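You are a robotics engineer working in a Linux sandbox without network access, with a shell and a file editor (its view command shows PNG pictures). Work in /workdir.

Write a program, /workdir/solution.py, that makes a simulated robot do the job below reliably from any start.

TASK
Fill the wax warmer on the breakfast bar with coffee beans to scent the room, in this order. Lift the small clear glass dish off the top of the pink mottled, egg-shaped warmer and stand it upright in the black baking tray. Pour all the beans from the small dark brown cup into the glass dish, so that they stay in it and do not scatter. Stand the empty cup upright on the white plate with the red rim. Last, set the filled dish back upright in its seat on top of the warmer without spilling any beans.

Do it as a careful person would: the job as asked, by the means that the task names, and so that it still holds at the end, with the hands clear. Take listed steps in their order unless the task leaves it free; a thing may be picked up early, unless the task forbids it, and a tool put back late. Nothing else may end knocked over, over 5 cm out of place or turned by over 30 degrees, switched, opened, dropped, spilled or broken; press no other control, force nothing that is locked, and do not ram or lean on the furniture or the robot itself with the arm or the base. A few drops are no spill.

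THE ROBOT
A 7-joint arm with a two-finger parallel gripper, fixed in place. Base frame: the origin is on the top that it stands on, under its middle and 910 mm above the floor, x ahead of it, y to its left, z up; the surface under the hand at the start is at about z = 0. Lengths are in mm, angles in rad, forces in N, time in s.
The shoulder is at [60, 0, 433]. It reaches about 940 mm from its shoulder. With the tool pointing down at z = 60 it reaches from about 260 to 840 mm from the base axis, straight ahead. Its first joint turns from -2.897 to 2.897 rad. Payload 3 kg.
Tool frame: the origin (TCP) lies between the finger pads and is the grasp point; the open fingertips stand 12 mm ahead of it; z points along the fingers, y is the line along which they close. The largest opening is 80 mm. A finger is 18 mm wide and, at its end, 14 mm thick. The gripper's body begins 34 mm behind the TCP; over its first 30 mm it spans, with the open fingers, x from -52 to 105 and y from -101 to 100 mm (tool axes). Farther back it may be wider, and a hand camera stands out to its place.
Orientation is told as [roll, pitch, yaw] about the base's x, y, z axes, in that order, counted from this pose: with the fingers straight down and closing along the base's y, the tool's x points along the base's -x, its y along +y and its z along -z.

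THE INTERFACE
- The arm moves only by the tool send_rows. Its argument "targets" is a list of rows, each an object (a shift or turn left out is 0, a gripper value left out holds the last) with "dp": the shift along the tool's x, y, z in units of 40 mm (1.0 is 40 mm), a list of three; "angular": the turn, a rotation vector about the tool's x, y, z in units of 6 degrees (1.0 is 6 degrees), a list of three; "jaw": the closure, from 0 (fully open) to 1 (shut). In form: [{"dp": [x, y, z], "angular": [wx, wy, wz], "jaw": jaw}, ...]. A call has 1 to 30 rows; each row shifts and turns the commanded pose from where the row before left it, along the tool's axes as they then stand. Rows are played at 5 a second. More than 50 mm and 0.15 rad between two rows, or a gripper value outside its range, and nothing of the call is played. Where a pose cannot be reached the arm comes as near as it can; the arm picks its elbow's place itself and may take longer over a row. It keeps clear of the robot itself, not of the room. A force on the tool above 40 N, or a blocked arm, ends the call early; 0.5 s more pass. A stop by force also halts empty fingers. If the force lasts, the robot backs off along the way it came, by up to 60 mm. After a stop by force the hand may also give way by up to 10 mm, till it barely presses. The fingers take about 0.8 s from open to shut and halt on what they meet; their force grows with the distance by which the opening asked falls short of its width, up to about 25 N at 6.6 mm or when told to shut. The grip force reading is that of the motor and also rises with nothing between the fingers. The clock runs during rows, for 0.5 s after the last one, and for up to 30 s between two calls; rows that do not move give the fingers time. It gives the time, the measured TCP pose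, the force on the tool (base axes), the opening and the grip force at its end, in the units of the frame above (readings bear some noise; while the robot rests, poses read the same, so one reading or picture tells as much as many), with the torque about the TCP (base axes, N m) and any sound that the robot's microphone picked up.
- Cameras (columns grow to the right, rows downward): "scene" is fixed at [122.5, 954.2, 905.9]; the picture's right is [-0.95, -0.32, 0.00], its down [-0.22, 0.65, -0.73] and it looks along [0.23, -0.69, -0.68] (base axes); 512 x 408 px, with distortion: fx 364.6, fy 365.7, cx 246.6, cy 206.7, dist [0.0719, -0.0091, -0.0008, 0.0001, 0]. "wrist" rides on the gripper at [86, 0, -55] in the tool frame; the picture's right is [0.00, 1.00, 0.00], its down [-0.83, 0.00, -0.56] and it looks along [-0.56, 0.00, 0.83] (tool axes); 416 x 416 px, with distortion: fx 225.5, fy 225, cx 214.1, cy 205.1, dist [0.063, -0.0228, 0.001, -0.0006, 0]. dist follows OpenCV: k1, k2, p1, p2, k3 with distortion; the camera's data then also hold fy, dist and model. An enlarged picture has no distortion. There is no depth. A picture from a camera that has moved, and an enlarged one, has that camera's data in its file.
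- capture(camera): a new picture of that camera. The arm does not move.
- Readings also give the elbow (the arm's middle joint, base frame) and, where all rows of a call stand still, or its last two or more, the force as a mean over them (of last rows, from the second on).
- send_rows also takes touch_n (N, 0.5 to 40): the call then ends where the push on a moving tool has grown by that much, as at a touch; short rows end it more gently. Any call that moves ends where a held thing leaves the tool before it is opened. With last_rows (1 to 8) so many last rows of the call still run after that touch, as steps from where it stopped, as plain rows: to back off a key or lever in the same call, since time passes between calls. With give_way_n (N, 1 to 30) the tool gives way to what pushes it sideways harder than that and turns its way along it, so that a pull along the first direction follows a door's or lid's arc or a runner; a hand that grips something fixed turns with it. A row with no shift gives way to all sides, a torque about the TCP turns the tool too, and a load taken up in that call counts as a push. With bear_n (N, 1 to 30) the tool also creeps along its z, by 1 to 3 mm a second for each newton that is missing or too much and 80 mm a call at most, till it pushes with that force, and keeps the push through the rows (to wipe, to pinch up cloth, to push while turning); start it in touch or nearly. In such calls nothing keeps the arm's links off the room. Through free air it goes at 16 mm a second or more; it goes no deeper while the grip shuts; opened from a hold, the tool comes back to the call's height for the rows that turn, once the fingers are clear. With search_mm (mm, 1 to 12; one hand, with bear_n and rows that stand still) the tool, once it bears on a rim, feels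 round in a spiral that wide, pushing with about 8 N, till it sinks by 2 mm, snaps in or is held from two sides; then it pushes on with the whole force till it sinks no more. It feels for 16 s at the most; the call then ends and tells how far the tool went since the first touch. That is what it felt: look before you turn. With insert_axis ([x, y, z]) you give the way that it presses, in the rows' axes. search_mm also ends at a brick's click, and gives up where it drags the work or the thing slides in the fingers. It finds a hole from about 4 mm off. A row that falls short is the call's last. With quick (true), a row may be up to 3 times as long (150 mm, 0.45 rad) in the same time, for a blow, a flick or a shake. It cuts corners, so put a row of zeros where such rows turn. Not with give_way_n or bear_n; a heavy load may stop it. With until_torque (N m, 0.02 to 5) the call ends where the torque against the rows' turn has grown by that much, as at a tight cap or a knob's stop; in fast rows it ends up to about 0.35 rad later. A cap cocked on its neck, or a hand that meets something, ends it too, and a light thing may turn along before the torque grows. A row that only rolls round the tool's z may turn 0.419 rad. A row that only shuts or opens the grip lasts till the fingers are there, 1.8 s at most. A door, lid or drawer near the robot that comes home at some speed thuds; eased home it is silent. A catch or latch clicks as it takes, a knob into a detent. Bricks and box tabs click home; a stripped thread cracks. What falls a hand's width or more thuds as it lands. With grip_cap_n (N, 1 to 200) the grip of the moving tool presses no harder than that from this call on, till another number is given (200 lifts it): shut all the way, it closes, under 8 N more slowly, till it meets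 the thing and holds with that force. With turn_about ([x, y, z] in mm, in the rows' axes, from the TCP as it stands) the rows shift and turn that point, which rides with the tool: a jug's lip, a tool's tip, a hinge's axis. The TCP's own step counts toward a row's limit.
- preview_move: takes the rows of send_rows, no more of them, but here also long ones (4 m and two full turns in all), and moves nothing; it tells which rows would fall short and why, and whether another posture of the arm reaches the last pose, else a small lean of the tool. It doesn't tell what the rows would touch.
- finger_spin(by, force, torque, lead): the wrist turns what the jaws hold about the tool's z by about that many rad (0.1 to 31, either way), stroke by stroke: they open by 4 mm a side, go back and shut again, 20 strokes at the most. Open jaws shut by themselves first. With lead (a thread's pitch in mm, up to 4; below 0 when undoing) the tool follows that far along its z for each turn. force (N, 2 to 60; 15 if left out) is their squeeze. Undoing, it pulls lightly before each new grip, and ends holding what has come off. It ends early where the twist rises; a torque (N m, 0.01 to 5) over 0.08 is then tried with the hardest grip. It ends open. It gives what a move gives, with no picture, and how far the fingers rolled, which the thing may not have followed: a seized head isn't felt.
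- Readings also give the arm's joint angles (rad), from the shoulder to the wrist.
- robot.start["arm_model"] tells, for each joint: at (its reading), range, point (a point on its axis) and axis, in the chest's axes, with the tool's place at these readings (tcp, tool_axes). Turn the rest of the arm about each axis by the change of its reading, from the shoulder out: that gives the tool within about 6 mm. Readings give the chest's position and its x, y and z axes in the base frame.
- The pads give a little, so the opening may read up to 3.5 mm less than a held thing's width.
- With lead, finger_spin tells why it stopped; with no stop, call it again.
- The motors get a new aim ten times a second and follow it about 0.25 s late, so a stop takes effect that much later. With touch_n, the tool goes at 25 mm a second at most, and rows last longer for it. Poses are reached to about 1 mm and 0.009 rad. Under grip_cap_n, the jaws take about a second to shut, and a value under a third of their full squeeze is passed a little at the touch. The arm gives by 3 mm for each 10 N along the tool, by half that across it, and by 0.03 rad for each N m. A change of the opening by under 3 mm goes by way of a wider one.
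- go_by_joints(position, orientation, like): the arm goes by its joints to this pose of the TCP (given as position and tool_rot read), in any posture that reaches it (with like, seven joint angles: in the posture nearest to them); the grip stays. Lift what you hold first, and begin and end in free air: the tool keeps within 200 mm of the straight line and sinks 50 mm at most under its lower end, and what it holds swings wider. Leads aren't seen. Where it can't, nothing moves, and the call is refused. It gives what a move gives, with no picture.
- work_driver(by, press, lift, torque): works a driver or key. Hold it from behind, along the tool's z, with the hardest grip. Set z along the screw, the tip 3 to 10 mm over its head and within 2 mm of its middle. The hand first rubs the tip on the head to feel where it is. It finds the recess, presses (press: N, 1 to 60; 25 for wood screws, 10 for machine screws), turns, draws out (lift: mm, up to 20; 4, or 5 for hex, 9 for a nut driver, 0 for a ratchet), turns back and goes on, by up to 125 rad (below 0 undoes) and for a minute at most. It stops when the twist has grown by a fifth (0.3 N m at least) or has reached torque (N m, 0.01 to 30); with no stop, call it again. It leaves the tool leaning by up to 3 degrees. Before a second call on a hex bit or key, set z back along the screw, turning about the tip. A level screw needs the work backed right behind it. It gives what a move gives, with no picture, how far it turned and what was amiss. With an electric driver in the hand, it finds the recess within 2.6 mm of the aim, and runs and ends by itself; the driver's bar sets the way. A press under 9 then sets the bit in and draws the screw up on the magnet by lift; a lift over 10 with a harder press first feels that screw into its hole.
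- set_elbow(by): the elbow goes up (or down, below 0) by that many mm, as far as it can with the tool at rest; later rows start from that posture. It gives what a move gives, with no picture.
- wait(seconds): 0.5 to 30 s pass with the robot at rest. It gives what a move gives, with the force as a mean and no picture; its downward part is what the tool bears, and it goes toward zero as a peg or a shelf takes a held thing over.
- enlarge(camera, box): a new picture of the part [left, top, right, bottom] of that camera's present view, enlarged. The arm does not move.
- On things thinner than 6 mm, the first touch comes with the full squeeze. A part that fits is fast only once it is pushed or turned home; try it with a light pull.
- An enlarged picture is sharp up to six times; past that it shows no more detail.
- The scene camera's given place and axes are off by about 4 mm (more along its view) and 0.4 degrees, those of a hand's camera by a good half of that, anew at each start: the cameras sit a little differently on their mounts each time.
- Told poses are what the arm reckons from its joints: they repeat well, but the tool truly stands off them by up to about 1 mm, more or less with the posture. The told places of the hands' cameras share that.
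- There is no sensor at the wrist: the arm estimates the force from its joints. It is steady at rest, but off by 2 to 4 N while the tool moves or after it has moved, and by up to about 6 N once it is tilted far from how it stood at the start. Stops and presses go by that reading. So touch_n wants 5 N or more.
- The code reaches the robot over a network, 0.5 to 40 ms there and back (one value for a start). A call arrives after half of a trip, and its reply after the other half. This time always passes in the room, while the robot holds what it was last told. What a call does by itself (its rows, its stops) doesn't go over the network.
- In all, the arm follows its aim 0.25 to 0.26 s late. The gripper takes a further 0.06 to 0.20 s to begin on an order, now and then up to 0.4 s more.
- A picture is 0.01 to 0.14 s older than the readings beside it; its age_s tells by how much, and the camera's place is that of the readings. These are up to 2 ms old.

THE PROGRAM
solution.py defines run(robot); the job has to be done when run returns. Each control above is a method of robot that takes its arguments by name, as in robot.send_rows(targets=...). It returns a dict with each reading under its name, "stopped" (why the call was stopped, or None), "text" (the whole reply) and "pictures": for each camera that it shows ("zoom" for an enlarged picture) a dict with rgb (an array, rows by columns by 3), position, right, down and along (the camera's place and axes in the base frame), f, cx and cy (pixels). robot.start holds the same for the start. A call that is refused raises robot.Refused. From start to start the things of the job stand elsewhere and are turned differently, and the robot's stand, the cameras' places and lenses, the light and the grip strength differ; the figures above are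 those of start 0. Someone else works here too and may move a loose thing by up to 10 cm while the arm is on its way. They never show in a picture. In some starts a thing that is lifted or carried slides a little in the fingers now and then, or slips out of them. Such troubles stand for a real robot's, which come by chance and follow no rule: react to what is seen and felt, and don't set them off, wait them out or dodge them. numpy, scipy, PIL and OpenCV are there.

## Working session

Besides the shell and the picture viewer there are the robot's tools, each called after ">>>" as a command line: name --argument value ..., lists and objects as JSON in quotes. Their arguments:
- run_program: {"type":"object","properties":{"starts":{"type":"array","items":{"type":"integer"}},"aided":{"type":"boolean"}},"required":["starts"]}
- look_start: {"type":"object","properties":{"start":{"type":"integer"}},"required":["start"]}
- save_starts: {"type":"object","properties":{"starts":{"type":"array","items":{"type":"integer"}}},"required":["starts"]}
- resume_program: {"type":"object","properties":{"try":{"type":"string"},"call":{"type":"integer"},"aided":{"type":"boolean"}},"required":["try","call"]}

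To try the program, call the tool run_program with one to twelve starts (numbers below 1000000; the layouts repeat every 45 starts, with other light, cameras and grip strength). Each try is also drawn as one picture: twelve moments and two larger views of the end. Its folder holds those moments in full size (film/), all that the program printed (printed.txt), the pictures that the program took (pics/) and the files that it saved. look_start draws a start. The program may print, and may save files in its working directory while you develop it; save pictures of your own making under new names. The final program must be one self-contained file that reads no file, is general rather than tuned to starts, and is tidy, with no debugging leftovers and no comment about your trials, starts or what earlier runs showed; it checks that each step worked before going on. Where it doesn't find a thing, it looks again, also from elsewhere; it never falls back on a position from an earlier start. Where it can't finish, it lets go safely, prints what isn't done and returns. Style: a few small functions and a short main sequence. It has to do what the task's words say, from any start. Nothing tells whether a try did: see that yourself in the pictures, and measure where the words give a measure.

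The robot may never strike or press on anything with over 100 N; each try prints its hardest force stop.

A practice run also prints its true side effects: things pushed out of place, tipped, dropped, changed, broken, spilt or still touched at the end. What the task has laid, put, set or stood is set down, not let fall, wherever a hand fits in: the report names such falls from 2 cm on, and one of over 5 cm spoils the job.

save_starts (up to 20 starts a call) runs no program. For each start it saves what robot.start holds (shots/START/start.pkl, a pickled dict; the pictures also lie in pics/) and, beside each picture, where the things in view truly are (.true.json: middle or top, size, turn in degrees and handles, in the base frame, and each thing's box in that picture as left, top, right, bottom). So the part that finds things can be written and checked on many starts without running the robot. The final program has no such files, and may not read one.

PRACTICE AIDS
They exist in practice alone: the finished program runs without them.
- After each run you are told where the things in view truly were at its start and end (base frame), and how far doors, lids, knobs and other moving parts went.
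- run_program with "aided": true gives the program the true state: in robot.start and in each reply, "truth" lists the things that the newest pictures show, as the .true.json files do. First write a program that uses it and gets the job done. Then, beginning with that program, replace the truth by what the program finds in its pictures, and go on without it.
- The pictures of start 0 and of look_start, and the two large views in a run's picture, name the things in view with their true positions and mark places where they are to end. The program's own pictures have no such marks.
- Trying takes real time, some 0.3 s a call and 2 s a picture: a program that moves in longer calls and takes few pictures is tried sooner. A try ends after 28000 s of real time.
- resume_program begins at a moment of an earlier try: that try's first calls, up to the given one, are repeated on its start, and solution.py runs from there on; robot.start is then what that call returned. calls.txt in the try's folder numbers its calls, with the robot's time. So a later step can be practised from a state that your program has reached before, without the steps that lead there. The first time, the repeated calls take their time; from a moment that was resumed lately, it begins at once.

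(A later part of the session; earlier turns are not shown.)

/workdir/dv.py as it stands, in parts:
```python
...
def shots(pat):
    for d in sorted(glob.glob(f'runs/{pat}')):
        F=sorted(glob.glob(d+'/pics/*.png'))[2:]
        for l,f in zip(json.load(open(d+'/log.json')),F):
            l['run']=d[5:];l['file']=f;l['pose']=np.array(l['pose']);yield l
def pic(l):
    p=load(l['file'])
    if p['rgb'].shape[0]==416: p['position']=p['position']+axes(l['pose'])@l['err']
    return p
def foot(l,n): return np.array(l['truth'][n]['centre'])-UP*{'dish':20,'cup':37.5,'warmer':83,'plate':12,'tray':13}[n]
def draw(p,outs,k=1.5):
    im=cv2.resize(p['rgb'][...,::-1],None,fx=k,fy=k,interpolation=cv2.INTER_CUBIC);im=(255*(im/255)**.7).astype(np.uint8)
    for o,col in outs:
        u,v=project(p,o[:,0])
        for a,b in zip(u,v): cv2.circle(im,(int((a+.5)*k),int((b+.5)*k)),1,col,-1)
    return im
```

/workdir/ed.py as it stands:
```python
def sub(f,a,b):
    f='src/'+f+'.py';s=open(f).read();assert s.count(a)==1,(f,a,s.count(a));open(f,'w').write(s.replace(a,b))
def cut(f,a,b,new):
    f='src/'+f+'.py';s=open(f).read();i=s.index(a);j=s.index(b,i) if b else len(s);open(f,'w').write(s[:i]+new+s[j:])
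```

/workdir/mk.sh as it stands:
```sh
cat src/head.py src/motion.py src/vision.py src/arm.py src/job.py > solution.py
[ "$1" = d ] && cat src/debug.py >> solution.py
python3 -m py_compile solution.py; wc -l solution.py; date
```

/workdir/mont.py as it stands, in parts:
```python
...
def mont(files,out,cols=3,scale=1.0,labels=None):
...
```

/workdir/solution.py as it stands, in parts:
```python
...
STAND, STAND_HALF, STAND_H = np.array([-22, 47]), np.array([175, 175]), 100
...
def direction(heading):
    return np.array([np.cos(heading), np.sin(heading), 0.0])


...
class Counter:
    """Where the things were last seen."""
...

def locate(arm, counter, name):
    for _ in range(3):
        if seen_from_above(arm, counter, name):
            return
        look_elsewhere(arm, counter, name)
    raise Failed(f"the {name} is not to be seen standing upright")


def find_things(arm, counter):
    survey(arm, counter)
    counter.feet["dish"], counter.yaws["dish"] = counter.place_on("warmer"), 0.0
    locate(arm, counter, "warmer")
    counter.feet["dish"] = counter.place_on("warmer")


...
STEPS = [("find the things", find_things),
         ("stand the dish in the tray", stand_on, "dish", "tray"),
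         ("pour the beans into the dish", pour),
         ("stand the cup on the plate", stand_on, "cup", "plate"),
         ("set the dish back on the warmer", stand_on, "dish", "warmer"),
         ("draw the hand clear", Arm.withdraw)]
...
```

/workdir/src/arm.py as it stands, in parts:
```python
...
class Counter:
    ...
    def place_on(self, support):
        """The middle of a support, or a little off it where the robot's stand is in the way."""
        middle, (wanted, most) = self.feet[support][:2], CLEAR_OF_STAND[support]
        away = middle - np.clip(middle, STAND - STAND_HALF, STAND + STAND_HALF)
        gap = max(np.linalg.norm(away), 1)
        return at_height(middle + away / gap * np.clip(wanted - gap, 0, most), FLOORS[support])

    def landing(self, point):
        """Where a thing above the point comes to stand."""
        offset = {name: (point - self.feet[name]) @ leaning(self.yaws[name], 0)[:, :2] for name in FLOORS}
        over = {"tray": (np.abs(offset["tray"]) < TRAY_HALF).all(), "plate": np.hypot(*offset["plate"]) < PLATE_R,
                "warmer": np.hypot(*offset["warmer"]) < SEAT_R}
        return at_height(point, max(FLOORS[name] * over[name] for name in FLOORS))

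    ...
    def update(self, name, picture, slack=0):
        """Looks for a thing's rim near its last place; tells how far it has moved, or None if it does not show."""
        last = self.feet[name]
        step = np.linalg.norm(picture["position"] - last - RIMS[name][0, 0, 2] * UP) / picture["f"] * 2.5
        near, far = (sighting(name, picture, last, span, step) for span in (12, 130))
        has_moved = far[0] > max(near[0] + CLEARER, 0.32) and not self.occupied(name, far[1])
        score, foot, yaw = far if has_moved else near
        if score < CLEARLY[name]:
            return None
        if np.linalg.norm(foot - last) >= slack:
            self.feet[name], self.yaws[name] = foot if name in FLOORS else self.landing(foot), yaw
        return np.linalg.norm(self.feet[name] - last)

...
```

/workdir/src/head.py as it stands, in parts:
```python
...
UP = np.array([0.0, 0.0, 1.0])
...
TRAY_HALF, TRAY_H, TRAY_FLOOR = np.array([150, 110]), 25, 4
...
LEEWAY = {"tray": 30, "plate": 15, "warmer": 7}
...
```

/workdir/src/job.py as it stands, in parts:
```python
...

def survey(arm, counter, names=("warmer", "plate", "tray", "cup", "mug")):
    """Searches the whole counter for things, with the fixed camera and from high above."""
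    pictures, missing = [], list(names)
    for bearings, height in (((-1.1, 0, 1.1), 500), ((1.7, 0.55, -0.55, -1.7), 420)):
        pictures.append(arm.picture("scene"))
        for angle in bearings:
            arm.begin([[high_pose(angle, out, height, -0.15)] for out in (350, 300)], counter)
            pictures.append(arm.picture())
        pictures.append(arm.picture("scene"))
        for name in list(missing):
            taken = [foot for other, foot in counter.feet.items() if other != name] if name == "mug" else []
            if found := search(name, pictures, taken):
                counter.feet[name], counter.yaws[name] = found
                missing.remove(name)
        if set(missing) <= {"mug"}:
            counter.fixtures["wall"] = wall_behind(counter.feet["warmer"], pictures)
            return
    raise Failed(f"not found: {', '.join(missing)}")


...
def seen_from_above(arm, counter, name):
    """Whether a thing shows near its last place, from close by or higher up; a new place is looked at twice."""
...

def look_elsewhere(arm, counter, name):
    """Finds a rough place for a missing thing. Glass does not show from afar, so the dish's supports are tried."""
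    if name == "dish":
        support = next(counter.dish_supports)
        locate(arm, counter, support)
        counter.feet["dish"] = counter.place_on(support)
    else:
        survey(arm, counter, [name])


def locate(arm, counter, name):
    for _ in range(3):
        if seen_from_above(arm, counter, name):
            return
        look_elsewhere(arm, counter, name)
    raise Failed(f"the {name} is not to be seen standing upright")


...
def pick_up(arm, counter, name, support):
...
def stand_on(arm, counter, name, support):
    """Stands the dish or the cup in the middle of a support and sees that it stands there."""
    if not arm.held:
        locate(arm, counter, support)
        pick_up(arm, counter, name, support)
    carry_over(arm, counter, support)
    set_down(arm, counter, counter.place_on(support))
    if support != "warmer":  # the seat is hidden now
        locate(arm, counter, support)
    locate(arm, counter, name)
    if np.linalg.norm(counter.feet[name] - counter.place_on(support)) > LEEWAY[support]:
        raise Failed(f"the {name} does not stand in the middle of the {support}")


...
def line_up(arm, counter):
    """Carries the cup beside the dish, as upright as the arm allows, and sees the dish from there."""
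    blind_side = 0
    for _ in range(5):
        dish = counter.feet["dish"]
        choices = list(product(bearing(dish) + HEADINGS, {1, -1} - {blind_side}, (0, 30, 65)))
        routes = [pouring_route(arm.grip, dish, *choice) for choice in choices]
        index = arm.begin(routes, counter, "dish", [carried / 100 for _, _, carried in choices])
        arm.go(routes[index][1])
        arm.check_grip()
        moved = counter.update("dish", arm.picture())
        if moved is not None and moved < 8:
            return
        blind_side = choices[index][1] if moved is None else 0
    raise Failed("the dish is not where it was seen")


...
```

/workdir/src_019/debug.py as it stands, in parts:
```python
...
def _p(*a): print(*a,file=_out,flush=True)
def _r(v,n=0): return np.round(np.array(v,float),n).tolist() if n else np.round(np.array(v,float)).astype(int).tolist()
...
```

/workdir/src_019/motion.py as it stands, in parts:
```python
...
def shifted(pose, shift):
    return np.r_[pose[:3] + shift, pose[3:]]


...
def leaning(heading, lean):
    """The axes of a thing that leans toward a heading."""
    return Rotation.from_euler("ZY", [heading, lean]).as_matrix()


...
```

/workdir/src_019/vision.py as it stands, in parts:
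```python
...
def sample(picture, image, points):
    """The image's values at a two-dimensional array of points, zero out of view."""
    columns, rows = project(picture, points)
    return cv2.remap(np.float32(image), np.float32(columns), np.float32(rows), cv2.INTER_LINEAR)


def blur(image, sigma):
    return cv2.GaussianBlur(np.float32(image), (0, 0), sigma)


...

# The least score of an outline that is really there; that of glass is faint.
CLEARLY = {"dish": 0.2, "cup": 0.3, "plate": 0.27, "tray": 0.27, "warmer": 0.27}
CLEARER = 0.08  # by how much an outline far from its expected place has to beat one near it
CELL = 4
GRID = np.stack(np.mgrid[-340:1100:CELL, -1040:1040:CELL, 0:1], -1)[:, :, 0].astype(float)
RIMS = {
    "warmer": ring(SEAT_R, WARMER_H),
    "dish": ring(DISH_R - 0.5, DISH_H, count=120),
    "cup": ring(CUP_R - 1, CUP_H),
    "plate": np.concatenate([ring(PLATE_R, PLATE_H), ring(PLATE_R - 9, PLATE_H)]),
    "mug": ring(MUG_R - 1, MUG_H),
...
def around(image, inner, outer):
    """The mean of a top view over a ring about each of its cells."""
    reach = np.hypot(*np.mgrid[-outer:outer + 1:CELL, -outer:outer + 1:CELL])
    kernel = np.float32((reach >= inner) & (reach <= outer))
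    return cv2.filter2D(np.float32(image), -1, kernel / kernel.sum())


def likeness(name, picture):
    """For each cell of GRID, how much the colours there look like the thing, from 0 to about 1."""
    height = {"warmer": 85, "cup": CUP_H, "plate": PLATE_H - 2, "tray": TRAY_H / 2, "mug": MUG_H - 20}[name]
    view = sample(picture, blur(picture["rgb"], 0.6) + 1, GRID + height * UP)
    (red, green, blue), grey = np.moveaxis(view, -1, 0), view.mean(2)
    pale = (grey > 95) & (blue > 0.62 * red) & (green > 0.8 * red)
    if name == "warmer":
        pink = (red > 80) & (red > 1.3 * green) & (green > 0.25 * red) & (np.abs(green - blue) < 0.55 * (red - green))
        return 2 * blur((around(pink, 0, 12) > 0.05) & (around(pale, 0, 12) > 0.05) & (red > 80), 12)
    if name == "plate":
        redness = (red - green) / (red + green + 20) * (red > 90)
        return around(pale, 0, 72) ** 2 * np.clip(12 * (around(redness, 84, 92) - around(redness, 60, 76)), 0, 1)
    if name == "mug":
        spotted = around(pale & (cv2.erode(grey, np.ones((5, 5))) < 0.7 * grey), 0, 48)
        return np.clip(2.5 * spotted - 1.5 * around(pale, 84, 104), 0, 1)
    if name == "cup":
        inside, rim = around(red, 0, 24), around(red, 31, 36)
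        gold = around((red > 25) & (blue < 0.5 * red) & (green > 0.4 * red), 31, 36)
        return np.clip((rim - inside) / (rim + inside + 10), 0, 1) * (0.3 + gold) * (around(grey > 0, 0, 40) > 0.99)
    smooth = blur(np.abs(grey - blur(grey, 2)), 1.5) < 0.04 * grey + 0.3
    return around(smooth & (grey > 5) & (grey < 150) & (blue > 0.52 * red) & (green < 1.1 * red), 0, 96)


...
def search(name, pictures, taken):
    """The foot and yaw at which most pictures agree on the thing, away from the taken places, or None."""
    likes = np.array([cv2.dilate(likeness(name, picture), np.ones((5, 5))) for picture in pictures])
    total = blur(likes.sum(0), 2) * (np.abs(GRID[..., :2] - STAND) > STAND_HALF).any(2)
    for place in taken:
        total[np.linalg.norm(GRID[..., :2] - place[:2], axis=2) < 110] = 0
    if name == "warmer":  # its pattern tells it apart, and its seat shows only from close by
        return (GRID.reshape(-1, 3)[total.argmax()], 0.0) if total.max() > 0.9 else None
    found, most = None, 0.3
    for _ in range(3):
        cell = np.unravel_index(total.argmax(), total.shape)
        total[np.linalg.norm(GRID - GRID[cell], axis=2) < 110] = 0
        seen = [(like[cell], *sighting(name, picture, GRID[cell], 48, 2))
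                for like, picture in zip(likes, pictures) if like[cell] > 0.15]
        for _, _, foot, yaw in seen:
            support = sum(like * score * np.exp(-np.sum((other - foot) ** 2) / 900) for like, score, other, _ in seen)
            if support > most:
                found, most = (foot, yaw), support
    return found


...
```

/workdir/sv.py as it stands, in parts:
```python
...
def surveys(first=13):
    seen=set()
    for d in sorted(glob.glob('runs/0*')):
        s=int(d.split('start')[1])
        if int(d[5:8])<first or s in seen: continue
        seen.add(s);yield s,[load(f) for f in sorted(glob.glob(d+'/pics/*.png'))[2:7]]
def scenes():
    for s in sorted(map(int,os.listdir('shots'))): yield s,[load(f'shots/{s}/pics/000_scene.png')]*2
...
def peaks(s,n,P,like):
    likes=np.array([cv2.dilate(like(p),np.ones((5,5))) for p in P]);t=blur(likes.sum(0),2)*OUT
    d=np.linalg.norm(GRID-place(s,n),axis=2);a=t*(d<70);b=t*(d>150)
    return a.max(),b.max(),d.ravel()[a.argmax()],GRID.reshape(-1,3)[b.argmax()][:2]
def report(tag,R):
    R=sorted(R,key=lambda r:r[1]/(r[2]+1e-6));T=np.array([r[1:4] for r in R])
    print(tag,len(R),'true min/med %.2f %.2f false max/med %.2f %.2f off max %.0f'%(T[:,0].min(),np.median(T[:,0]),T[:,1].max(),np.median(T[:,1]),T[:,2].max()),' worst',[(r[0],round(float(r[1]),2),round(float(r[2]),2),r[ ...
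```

View /workdir/v/a.png

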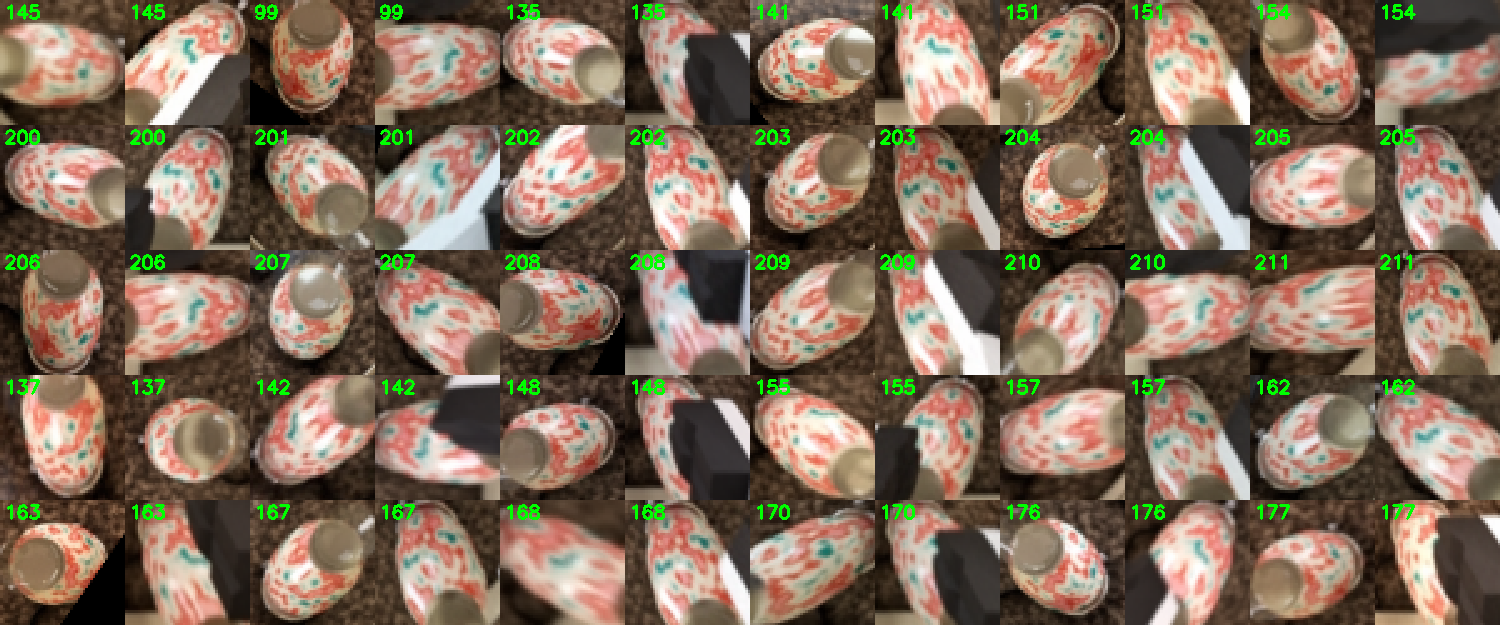

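```bash
cd /workdir && cat > s3.py <<'E'
exec(open('sv.py').read())
def ch(p):
    view=sample(p,blur(p['rgb'],0.6)+1,GRID+85*UP);(r,g,b),grey=np.moveaxis(view,-1,0),view.mean(2)
    return r,g,b,grey,(r-g)/(r+g+20)
def f1(p):
    r,g,b,grey,a=ch(p);return 2*blur((np.abs(a-blur(a,2.5))>0.03)&(grey>80),10)
def f2(p):
    r,g,b,grey,a=ch(p);d=(a-blur(a,2.5))*(grey>80)
    return 5*np.sqrt(blur(d>0.03,10)*blur(d<-0.03,10))
def f3(p):
    r,g,b,grey,a=ch(p);d=(a-blur(a,2.5))*(grey>80)
    return 2*blur(np.abs(d)>0.03,10)*np.clip(0.4+30*blur((d<-0.05)&(a<0),10),0,1)
def f4(p):
    r,g,b,grey,a=ch(p);d=(a-blur(a,2.5))*(grey>70)*(g>50)
    return 2*blur(np.abs(d)>0.025,10)*np.clip(0.4+30*blur((d<-0.05)&(a<0),10),0,1)
for D,tag in((list(surveys()),'survey'),(list(scenes()),'scene')):
    for f in(f1,f2,f3,f4):
        report(tag+' '+f.__name__,[(s,*peaks(s,'warmer',P,f)) for s,P in D])
E
time python3 s3.py
```

```text
survey f1 75 true min/med 2.02 3.17 false max/med 3.01 1.49 off max 60  worst [(163, 2.32, 2.63, [436, -1040]), (104, 2.55, 2.51, [352, -1040]), (128, 2.89, 2.67, [912, 552]), (96, 2.77, 2.5, [948, 532]), (141, 3.01, 2.5, [948, 532])]
survey f2 75 true min/med 2.53 3.94 false max/med 3.67 1.61 off max 60  worst [(163, 2.88, 3.27, [436, -1040]), (128, 3.6, 3.22, [920, 548]), (141, 3.73, 2.84, [956, 536]), (207, 3.12, 2.35, [312, 1036]), (104, 3.17, 2.37, [352, -972])]
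survey f3 75 true min/med 1.97 3.13 false max/med 1.81 0.82 off max 60  worst [(96, 2.77, 1.81, [804, 512]), (163, 2.06, 1.05, [436, -1040]), (116, 2.61, 1.28, [608, -720]), (128, 2.89, 1.42, [904, 548]), (104, 2.37, 1.06, [720, 632])]
survey f4 75 true min/med 2.26 3.46 false max/med 1.74 0.81 off max 60  worst [(163, 2.28, 1.36, [-196, -548]), (96, 3.19, 1.38, [784, 500]), (104, 2.73, 1.13, [348, -1040]), (118, 2.95, 1.21, [-132, -392]), (208, 3.05, 1.22, [-52, -288])]
scene f1 100 true min/med 1.41 2.07 false max/med 2.37 1.14 off max 67  worst [(21, 1.94, 2.2, [-340, -984]), (45, 1.41, 1.55, [240, -784]), (1003, 1.92, 2.1, [356, -888]), (12, 2.26, 2.37, [608, -676]), (11, 1.97, 2.05, [328, -684])]
scene f2 100 true min/med 1.75 2.57 false max/med 2.96 1.25 off max 67  worst [(21, 2.42, 2.73, [-340, -984]), (45, 1.75, 1.93, [240, -788]), (1003, 2.4, 2.62, [356, -888]), (12, 2.81, 2.96, [608, -676]), (11, 2.46, 2.5, [348, -836])]
scene f3 100 true min/med 1.41 2.07 false max/med 1.38 0.53 off max 67  worst [(45, 1.41, 1.1, [696, 616]), (1003, 1.92, 1.21, [724, 664]), (53, 1.64, 1.01, [708, 616]), (1026, 2.27, 1.38, [296, -1040]), (14, 1.64, 0.98, [704, 620])]
scene f4 100 true min/med 1.76 2.28 false max/med 1.67 0.57 off max 65  worst [(58, 2.39, 1.55, [-240, -280]), (1026, 2.58, 1.67, [296, -1040]), (30, 2.5, 1.52, [-284, 432]), (54, 2.45, 1.32, [-340, 448]), (9, 2.2, 1.17, [340, -692])]
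real	1m0.077s
user	0m48.734s
sys	0m12.733s
```

```bash
cd /workdir && cat > s3.py <<'E'
exec(open('sv.py').read())
def ch(p):
    view=sample(p,blur(p['rgb'],0.6)+1,GRID+85*UP);(r,g,b),grey=np.moveaxis(view,-1,0),view.mean(2)
    a=(r-g)/(r+g+20);return r,g,b,grey,a,a-blur(a,2.5),(grey > 95) & (b > 0.62 * r) & (g > 0.8 * r)
def mk(dm,base,k):
    def f(p):
        r,g,b,grey,a,d,pale=ch(p)
        pink=(r>80)&(d>dm)&(r>1.25*g)&(g>0.25*r)&(np.abs(g-b)<0.55*(r-g))
        teal=(g>70)&(d<-0.05)&(a<0)
        return 2*blur((around(pink,0,12)>0.05)&(around(pale,0,12)>0.05)&(r>80),12)*np.clip(base+k*blur(teal,12),0,1)
    return f
def mk2(base,k):
    def f(p):
        r,g,b,grey,a,d,pale=ch(p)
        pink=(r>80)&(d>0.03)&(r>1.25*g)&(g>0.25*r)&(np.abs(g-b)<0.55*(r-g))
        teal=(g>70)&(d<-0.05)&(a<0)
        return 8*np.minimum(blur(pink,11),blur(pale&(d<-0.02),11))*np.clip(base+k*blur(teal,12),0,1)
    return f
for D,tag in((list(surveys()),'survey'),(list(scenes()),'scene')):
    for n,f in{'.03,1':mk(.03,1,0),'.03,.5':mk(.03,.5,60),'.02,.4':mk(.02,.4,80),'min':mk2(.5,60)}.items():
        report(tag+' '+n,[(s,*peaks(s,'warmer',P,f)) for s,P in D])
E
time python3 s3.py
```

```text
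survey .03,1 75 true min/med 1.92 3.11 false max/med 1.88 1.46 off max 53  worst [(163, 1.92, 1.57, [264, 308]), (105, 2.24, 1.4, [244, 180]), (208, 2.63, 1.64, [296, 256]), (118, 2.71, 1.67, [308, 240]), (126, 2.6, 1.59, [260, 168])]
survey .03,.5 75 true min/med 1.92 3.11 false max/med 1.05 0.79 off max 53  worst [(163, 1.92, 0.79, [264, 308]), (95, 2.51, 0.94, [672, 288]), (99, 2.42, 0.88, [268, -60]), (93, 2.55, 0.86, [676, 304]), (107, 3.07, 1.03, [108, 796])]
survey .02,.4 75 true min/med 1.98 3.22 false max/med 1.13 0.68 off max 53  worst [(95, 2.62, 1.0, [672, 288]), (107, 3.17, 1.13, [88, 780]), (99, 2.48, 0.85, [272, -60]), (93, 2.69, 0.92, [676, 304]), (163, 1.98, 0.66, [312, 232])]
survey min 75 true min/med 3.54 5.31 false max/med 1.88 0.97 off max 64  worst [(107, 4.75, 1.53, [92, 784]), (90, 4.91, 1.56, [672, 288]), (95, 5.36, 1.68, [184, -724]), (93, 5.06, 1.56, [684, 324]), (163, 3.66, 1.0, [788, -908])]
scene .03,1 100 true min/med 1.39 1.95 false max/med 1.16 0.84 off max 38  worst [(1031, 1.82, 1.05, [-276, -1040]), (1001, 1.46, 0.82, [200, 520]), (45, 1.55, 0.86, [60, 408]), (1024, 1.9, 1.04, [-340, -1040]), (12, 1.39, 0.75, [572, -780])]
scene .03,.5 100 true min/med 1.39 1.95 false max/med 1.16 0.45 off max 38  worst [(4, 2.26, 1.16, [728, 268]), (46, 1.94, 0.99, [792, -248]), (9, 1.82, 0.89, [332, -688]), (2, 1.94, 0.9, [272, 244]), (1016, 1.87, 0.8, [324, -684])]
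scene .02,.4 100 true min/med 1.43 2.01 false max/med 1.26 0.41 off max 42  worst [(46, 2.01, 1.08, [792, -248]), (4, 2.36, 1.26, [728, 268]), (9, 1.96, 0.98, [340, -692]), (2, 1.99, 0.96, [272, 244]), (1032, 2.03, 0.95, [692, 340])]
scene min 100 true min/med 2.60 3.47 false max/med 1.91 0.67 off max 58  worst [(9, 3.65, 1.86, [340, -692]), (54, 3.76, 1.91, [-340, 404]), (17, 3.57, 1.76, [64, 752]), (4, 3.53, 1.72, [716, 264]), (1016, 3.32, 1.57, [332, -688])]
real	1m2.190s
user	0m53.208s
sys	0m11.440s
```

```bash
cd /workdir && cmp solution.py good_019.py && diff -r src src_019 | head -70; cat c2.py
```

```text
diff -r src/arm.py src_019/arm.py
86,87d85
<         if self.held:  # things are rather carried low
<             dislikes = dislikes + np.array([[detour[0] / 1000] for detour in detours])
90c88,90
<                 self.go(*whole[index, 1:4], step=25 if self.held else 45)
---
>                 if self.held:  # a still row tells whether it is held yet
>                     self.play([self.pose])
>                 self.go(*whole[index, 1:4])
diff -r src/head.py src_019/head.py
9c9
< from itertools import cycle, product
---
> from itertools import cycle
diff -r src/job.py src_019/job.py
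198,205d197
< def pouring_route(grip, dish, heading, side, carried):
<     """The cup arrives on one side of the dish, tipped by carried degrees, tips short of pouring, and pours."""
<     poses = [pouring_pose(grip, dish, heading, degrees) for degrees in (65, 95, 126)]
<     arrival, beside = (shifted(poses[0], leaning(heading, 0) @ (40, y * side, z)) for y, z in ((92, 15), (72, 4)))
<     arrival[4] += np.radians(65 - carried)
<     return [arrival, beside, *poses]
< 
< 
207c199
<     """Carries the cup beside the dish, as upright as the arm allows, and sees the dish from there."""
---
>     """Brings the cup beside the dish, tipped short of pouring, and sees the dish from there."""
210,214c202,207
<         dish = counter.feet["dish"]
<         choices = list(product(bearing(dish) + HEADINGS, {1, -1} - {blind_side}, (0, 30, 65)))
<         routes = [pouring_route(arm.grip, dish, *choice) for choice in choices]
<         index = arm.begin(routes, counter, "dish", [carried / 100 for _, _, carried in choices])
<         arm.go(routes[index][1])
---
>         dish, routes = counter.feet["dish"], []
>         choices = [(heading, side) for heading in bearing(dish) + HEADINGS for side in {1, -1} - {blind_side}]
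>         for heading, side in choices:
>             poses = [pouring_pose(arm.grip, dish, heading, degrees) for degrees in (65, 95, 126)]
>             routes.append([shifted(poses[0], leaning(heading, 0) @ (40, 72 * side, 4)), *poses])
>         _, side = choices[arm.begin(routes, counter, "dish")]
219c212
<         blind_side = choices[index][1] if moved is None else 0
---
>         blind_side = side if moved is None else 0
exec(open('dv.py').read())
import re,collections
S=collections.defaultdict(list)
for d in sorted(glob.glob('runs/01[3-9]*')):
    t=open(d+'/dbg.txt').read()
    for n,k,a,b in re.findall(r'@update (\w+) pic (\d+) .*scores \[(.*?), (.*?)\]',t): S['u'+n].append((max(float(a),float(b)),d[5:],k))
    for n,k,a in re.findall(r'@ahead (\w+) pic (\d+) \w+ (\S+)',t): S['a'+n].append((float(a),d[5:],k))
    for l in t.split('\n'):
        if '@survey' in l:
            D=eval(l.split('@survey')[1])
            for n in D:
                if np.hypot(*D[n][:2])<150: S['s'+n].append((-round(float(np.hypot(*D[n][:2]))),d[5:]))
            if 'mug' not in D: S['nomug'].append(d[5:])
for k in S: print(k,len(S[k]),sorted(S[k])[:5])
pre=[];post=[];last=None
for l in shots('01[3-9]*'):
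    if l['held']=='cup':
        lean=np.degrees(l['grip'][4]-l['pose'][4])
        if lean>80: last=l['run']
        elif lean>50:
            picture=pic(l);dish=foot(l,'dish')
            grey, floor = picture["rgb"].mean(2), np.stack(np.mgrid[-20:21, -20:21, 8:9], -1)[:, :, 0]
            wall = np.median(sample(picture, grey, dish + ring(DISH_R - 4, DISH_H - 6)))
            (post if last==l['run'] else pre).append(round(float((sample(picture, grey, dish + floor) < 0.6 * wall).mean()),2))
print(sorted(pre)[::-1][:12],sorted(post)[:12])
```

```bash
cd /workdir && cat > e1.py <<'E'
from ed import *
cut('vision','''    if name == "warmer":
        pink''','''        return around(pale, 0, 72)''','''    redness = (red - green) / (red + green + 20)
    if name == "warmer":
        fleck = redness - blur(redness, 2.5)
        pink = (fleck > 0.03) & (red > 80) & (red > 1.25 * green) & (red < 4 * green)
        pink &= np.abs(green - blue) < 0.55 * (red - green)
        teal = (fleck < -0.05) & (green > 70) & (green > red)
        mottled = (around(pink, 0, 12) > 0.05) & (around(pale, 0, 12) > 0.05) & (red > 80)
        return blur(mottled, 12) * np.minimum(1 + 120 * blur(teal, 12), 2)
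    if name == "plate":
        redness *= red > 90
''')
sub('vision','total.max() > 0.9 else','total.max() > 1.2 else')
sub('job','''"cup", "mug")):
    """Searches the whole counter for things, with the fixed camera and from high above."""''','''"cup", "mug"), ruled_out=()):
    """Searches the whole counter for things, with the fixed camera and from high above."""''')
sub('job','''if name == "mug" else []''','''if name == "mug" else ruled_out''')
sub('job','def look_elsewhere(arm, counter, name):','def look_elsewhere(arm, counter, name, ruled_out=()):')
sub('job','survey(arm, counter, [name])','survey(arm, counter, [name], ruled_out)')
sub('job','''    for _ in range(3):
        if seen_from_above(arm, counter, name):
            return
        look_elsewhere(arm, counter, name)
''','''    """Finds a thing exactly. A place that a search gave in vain is left out of the next search."""
    in_vain = []
    for _ in range(4):
        if seen_from_above(arm, counter, name):
            return
        in_vain.append(counter.feet[name])
        look_elsewhere(arm, counter, name, in_vain[1:])
''')
sub('arm','''    def landing(self''','''    def stands_on(self, name, support):
        return np.linalg.norm(self.feet[name] - self.place_on(support)) <= LEEWAY[support]

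    def landing(self''')
sub('job','''    if np.linalg.norm(counter.feet[name] - counter.place_on(support)) > LEEWAY[support]:''','''    if not counter.stands_on(name, support):''')
sub('job','''    if not arm.held:
        pick_up(arm, counter, "cup", "plate")''','''    if not arm.held:
        locate(arm, counter, "dish")
        if not counter.stands_on("dish", "tray"):
            stand_on(arm, counter, "dish", "tray")
        pick_up(arm, counter, "cup", "plate")''')
sub('job','''    arrival, beside = (shifted(poses[0], leaning(heading, 0) @ (40, y * side, z)) for y, z in ((92, 15), (72, 4)))
    arrival[4] += np.radians(65 - carried)
    return [arrival, beside, *poses]''','''    beside = shifted(poses[0], leaning(heading, 0) @ (55, 94 * side, 15))
    return [beside + [0, 0, 0, 0, np.radians(65 - carried), 0], beside, *poses]''')
sub('job','''    blind_side = 0
    for _ in range(5):''','''    blind_side = 0
    for _ in range(3):''')
sub('arm','''        if score < CLEARLY[name]:
            return None
        if np''','''        if score < (CLEARLY_IN_TRAY if last[2] == TRAY_FLOOR else CLEARLY[name]):
            return None
        if np''')
sub('vision','''# The least score of an outline that is really there; that of glass is faint.
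''','''# The least score of an outline that is really there; that of glass is faint, except against the black tray.
''')
sub('vision','''CLEARER = 0.08''','''CLEARLY_IN_TRAY = 0.3
CLEARER = 0.08''')
E
python3 e1.py && sh mk.sh d && python3 - <<'E'
exec(open('sv.py').read())
report('survey',[(s,*peaks(s,'warmer',P,lambda p:likeness('warmer',p))) for s,P in surveys()])
A=[]
for l in shots('021*'):
    if l['held']=='cup' and np.degrees(l['grip'][4]-l['pose'][4])>80 and len(A)<6: A.append(draw(pic(l),[(RIMS['dish'][::3]+foot(l,'dish'),(0,255,0))],1))
mont(A,'v/a.png',3,1,list('012345'))
E
```

```text
896 solution.py
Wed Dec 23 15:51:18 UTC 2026
survey 75 true min/med 1.92 3.11 false max/med 1.05 0.79 off max 53  worst [(163, 1.92, 0.79, [264, 308]), (95, 2.51, 0.94, [672, 288]), (99, 2.42, 0.88, [268, -60]), (93, 2.55, 0.86, [676, 304]), (107, 3.07, 1.03, [108, 796])]
```

View /workdir/v/a.png

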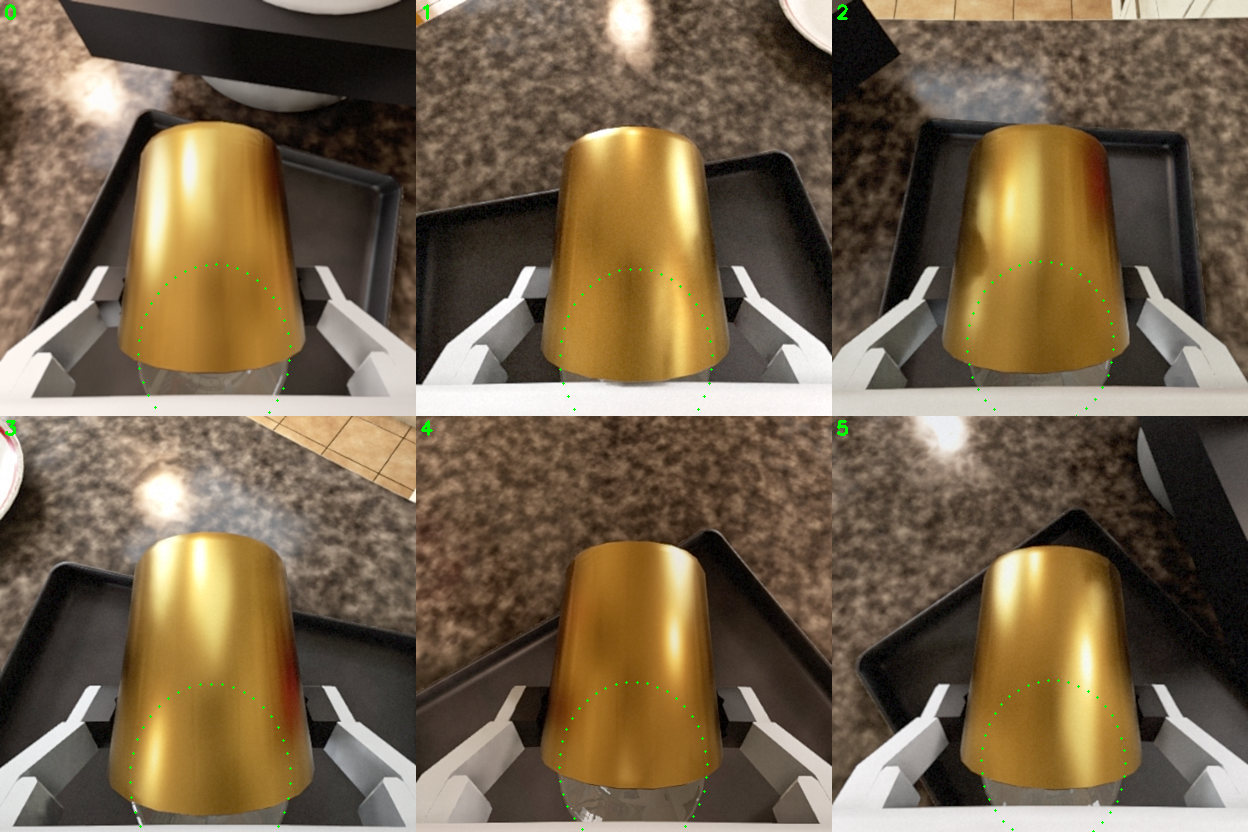

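```bash
cd /workdir && cat > e1.py <<'E'
from ed import *
cut('arm','    def stands_on','    def landing','')
sub('job','''    locate(arm, counter, name)
    if not counter.stands_on(name, support):''','''    if not seen_on(arm, counter, name, support):''')
sub('job','''    if not arm.held:
        locate(arm, counter, "dish")
        if not counter.stands_on("dish", "tray"):
''','''    if arm.held != "cup":
        if arm.held or not seen_on(arm, counter, "dish", "tray"):
''')
sub('job','''def find_things(''','''def seen_on(arm, counter, name, support):
    """Whether the thing is seen to stand in the middle of the support."""
    locate(arm, counter, name)
    return np.linalg.norm(counter.feet[name] - counter.place_on(support)) <= LEEWAY[support]


def find_things(''')
E
python3 e1.py && cat > src/fault2.py <<'E'
_po=Counter.place_on
def _first(a,c):
    k=int(c.feet['cup'][0])%4
    ang=np.arctan2(*(STAND-c.feet['tray'][:2])[::-1])+(0 if np.linalg.norm(c.feet['tray'])<400 else k*np.pi/2)
    def po(s,n):
        p=_po(s,n)
        if n!='tray': return p
        F=leaning(s.yaws[n],0);o=np.clip((p+85*direction(ang)-s.feet[n])@F,[-95,-58,0],[95,58,9]);q=s.feet[n]+F@o
        while np.hypot(*np.maximum(np.abs(q[:2]-STAND)-STAND_HALF,0))<62: q=q+0.05*(p-q)
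        return q
    Counter.place_on=po
    try: stand_on(a,c,'dish','tray')
    finally: Counter.place_on=_po
    _p('   ## FAULT dish off by',_r(c.feet['dish']-c.place_on('tray')));c.feet['dish']=c.place_on('tray')
    pick_up(a,c,'cup','plate')
STEPS[1]=('first',_first)
E
sh mk.sh d && cat src/fault2.py >> solution.py && python3 -m py_compile solution.py
```

```text
897 solution.py
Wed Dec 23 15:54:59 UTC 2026
```

>>> run_program --starts '[142,148,137,167,138,139,140,143]' --aided true

```text
start 142: the program ran to its end; ended at 450 s after 258 calls; force stops 0; side effects: none; picture: runs/024_start142/film.png
truly, at the start (base frame, mm): wax dish middle [190.0, 770.0, 185.0], turned 0.0 degrees; baking tray middle [25.0, 313.0, 13.0], turned -85.0 degrees; coffee bean cup middle [434.0, 463.0, 38.0], turned -168.0 degrees; side plate middle [286.0, 41.0, 12.0], turned -67.0 degrees
truly, at the end (base frame, mm): wax dish middle [188.0, 770.0, 185.0], turned 104.0 degrees; baking tray middle [25.0, 313.0, 13.0], turned -85.0 degrees; coffee bean cup middle [283.0, 37.0, 47.0], turned 60.0 degrees; side plate middle [286.0, 41.0, 12.0], turned -67.0 degrees
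truly, parts that move: wax warmer button slides from 0 (shut) to 3 (open) mm: -0 at the start, -0 to -0 on the way, -0 at the end; odds and ends drawer slides from 0 (shut) to 220 (open) mm: 0 at the start, 0 to 0 on the way, 0 at the end
Trouble: the dish does not stand in the middle of the tray.
Trouble: the arm has no clear way.
Done: the filled dish sits on the warmer and the empty cup stands on the plate.

start 148: the program ran to its end; ended at 336 s after 204 calls; force stops 0; side effects: none; picture: runs/024_start148/film.png
truly, at the start (base frame, mm): wax dish middle [820.0, 260.0, 185.0], turned -90.0 degrees; baking tray middle [484.0, 295.0, 13.0], turned 64.0 degrees; coffee bean cup middle [528.0, 4.0, 38.0], turned 59.0 degrees; side plate middle [139.0, 424.0, 12.0], turned -5.0 degrees
truly, at the end (base frame, mm): wax dish middle [820.0, 262.0, 185.0], turned -48.0 degrees; baking tray middle [484.0, 295.0, 13.0], turned 64.0 degrees; coffee bean cup middle [138.0, 425.0, 47.0], turned 167.0 degrees; side plate middle [139.0, 424.0, 12.0], turned -5.0 degrees
truly, parts that move: wax warmer button slides from 0 (shut) to 3 (open) mm: -0 at the start, -0 to -0 on the way, -0 at the end; odds and ends drawer slides from 0 (shut) to 220 (open) mm: 0 at the start, 0 to 0 on the way, 0 at the end
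Trouble: the dish is not where it was seen.
Done: the filled dish sits on the warmer and the empty cup stands on the plate.

start 137: the program ran to its end; ended at 383 s after 222 calls; force stops 0; side effects: none; picture: runs/024_start137/film.png
truly, at the start (base frame, mm): wax dish middle [190.0, 370.0, 185.0], turned 0.0 degrees; baking tray middle [307.0, -20.0, 13.0], turned 173.0 degrees; coffee bean cup middle [537.0, 124.0, 38.0], turned -162.0 degrees; side plate middle [197.0, -329.0, 12.0], turned -71.0 degrees
truly, at the end (base frame, mm): wax dish middle [190.0, 370.0, 185.0], turned 37.0 degrees; baking tray middle [307.0, -20.0, 13.0], turned 173.0 degrees; coffee bean cup middle [196.0, -329.0, 47.0], turned -173.0 degrees; side plate middle [197.0, -329.0, 12.0], turned -71.0 degrees; wax warmer middle [190.0, 370.0, 83.0], turned 0.0 degrees
truly, parts that move: glazed cupboard door turns from 0 (shut) to 100 (open) degrees: 0 at the start, 0 to 0 on the way, 0 at the end; wax warmer button slides from 0 (shut) to 3 (open) mm: -0 at the start, -0 to -0 on the way, -0 at the end; odds and ends drawer slides from 0 (shut) to 220 (open) mm: 0 at the start, 0 to 0 on the way, 0 at the end
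Trouble: the arm has no clear way.
Trouble: the dish slid to the fingertips.
Done: the filled dish sits on the warmer and the empty cup stands on the plate.

start 167: the program ran to its end; ended at 384 s after 218 calls; force stops 0; side effects: none; picture: runs/024_start167/film.png
truly, at the start (base frame, mm): wax dish middle [643.0, 375.0, 185.0], turned -45.0 degrees; baking tray middle [222.0, 218.0, 13.0], turned -64.0 degrees; coffee bean cup middle [551.0, 49.0, 38.0], turned -130.0 degrees; side plate middle [135.0, -240.0, 12.0], turned -127.0 degrees; glazed cupboard door middle [761.0, 510.0, 697.0], turned to 0.0 degrees (shut 0.0, open 100.0)
truly, at the end (base frame, mm): wax dish middle [641.0, 374.0, 185.0], turned -119.0 degrees; baking tray middle [222.0, 218.0, 13.0], turned -64.0 degrees; coffee bean cup middle [136.0, -241.0, 47.0], turned -94.0 degrees; side plate middle [135.0, -240.0, 12.0], turned -127.0 degrees
truly, parts that move: glazed cupboard door turns from 0 (shut) to 100 (open) degrees: 0 at the start, 0 to 0 on the way, 0 at the end; wax warmer button slides from 0 (shut) to 3 (open) mm: -0 at the start, -0 to -0 on the way, -0 at the end; odds and ends drawer slides from 0 (shut) to 220 (open) mm: 0 at the start, 0 to 0 on the way, 0 at the end
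Trouble: the arm has no clear way.
Done: the filled dish sits on the warmer and the empty cup stands on the plate.

start 138: the program ran to its end; ended at 241 s after 135 calls; force stops 0; side effects: none; picture: runs/024_start138/film.png
truly, at the start (base frame, mm): wax dish middle [820.0, 260.0, 185.0], turned -90.0 degrees; baking tray middle [375.0, 221.0, 13.0], turned -93.0 degrees; coffee bean cup middle [518.0, -56.0, 38.0], turned -20.0 degrees; side plate middle [7.0, 357.0, 12.0], turned -169.0 degrees
truly, at the end (base frame, mm): wax dish middle [819.0, 257.0, 185.0], turned -127.0 degrees; baking tray middle [375.0, 221.0, 13.0], turned -93.0 degrees; coffee bean cup middle [11.0, 351.0, 47.0], turned 101.0 degrees; side plate middle [7.0, 357.0, 12.0], turned -169.0 degrees
truly, parts that move: wax warmer button slides from 0 (shut) to 3 (open) mm: -0 at the start, -0 to -0 on the way, -0 at the end; odds and ends drawer slides from 0 (shut) to 220 (open) mm: 0 at the start, 0 to 0 on the way, 0 at the end
Done: the filled dish sits on the warmer and the empty cup stands on the plate.

start 139: the program ran to its end; ended at 427 s after 229 calls; force stops 0; side effects: none; picture: runs/024_start139/film.png
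truly, at the start (base frame, mm): wax dish middle [679.0, 410.0, 185.0], turned -45.0 degrees; baking tray middle [414.0, 55.0, 13.0], turned -155.0 degrees; coffee bean cup middle [655.0, -102.0, 38.0], turned -108.0 degrees; side plate middle [191.0, -208.0, 12.0], turned -88.0 degrees
truly, at the end (base frame, mm): wax dish middle [679.0, 410.0, 185.0], turned -64.0 degrees; baking tray middle [414.0, 55.0, 13.0], turned -155.0 degrees; coffee bean cup middle [188.0, -211.0, 47.0], turned -15.0 degrees; side plate middle [191.0, -208.0, 12.0], turned -88.0 degrees
truly, parts that move: wax warmer button slides from 0 (shut) to 3 (open) mm: -0 at the start, -0 to -0 on the way, -0 at the end; odds and ends drawer slides from 0 (shut) to 220 (open) mm: 0 at the start, 0 to 0 on the way, 0 at the end; glazed cupboard door turns from 0 (shut) to 100 (open) degrees: 0 at the start, 0 to 0 on the way, 0 at the end
Trouble: the dish is not where it was seen.
Trouble in freeing the hand: the hand did not get through (out of reach).
Done: the filled dish sits on the warmer and the empty cup stands on the plate.

start 140: the program ran to its end; ended at 325 s after 187 calls; force stops 0; side effects: none; picture: runs/024_start140/film.png
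truly, at the start (base frame, mm): wax dish middle [820.0, 260.0, 185.0], turned -90.0 degrees; baking tray middle [561.0, 423.0, 13.0], turned -172.0 degrees; coffee bean cup middle [646.0, 87.0, 38.0], turned 126.0 degrees; side plate middle [224.0, 394.0, 12.0], turned 52.0 degrees
truly, at the end (base frame, mm): wax dish middle [821.0, 259.0, 185.0], turned -44.0 degrees; baking tray middle [561.0, 423.0, 13.0], turned -172.0 degrees; coffee bean cup middle [225.0, 392.0, 47.0], turned -98.0 degrees; side plate middle [224.0, 394.0, 12.0], turned 52.0 degrees
truly, parts that move: wax warmer button slides from 0 (shut) to 3 (open) mm: -0 at the start, -0 to -0 on the way, -0 at the end; odds and ends drawer slides from 0 (shut) to 220 (open) mm: 0 at the start, 0 to 0 on the way, 0 at the end
Trouble: the cup slipped out of the fingers.
Done: the filled dish sits on the warmer and the empty cup stands on the plate.

start 143: the program ran to its end; ended at 262 s after 144 calls; force stops 0; side effects: none; picture: runs/024_start143/film.png
truly, at the start (base frame, mm): wax dish middle [820.0, 260.0, 185.0], turned -90.0 degrees; baking tray middle [490.0, 369.0, 13.0], turned -79.0 degrees; coffee bean cup middle [493.0, -20.0, 38.0], turned 154.0 degrees; side plate middle [86.0, 315.0, 12.0], turned 104.0 degrees
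truly, at the end (base frame, mm): wax dish middle [821.0, 260.0, 185.0], turned -34.0 degrees; baking tray middle [490.0, 369.0, 13.0], turned -79.0 degrees; coffee bean cup middle [86.0, 315.0, 47.0], turned -102.0 degrees; side plate middle [86.0, 315.0, 12.0], turned 104.0 degrees
truly, parts that move: wax warmer button slides from 0 (shut) to 3 (open) mm: -0 at the start, -0 to -0 on the way, -0 at the end; odds and ends drawer slides from 0 (shut) to 220 (open) mm: 0 at the start, 0 to 0 on the way, 0 at the end
Done: the filled dish sits on the warmer and the empty cup stands on the plate.
```

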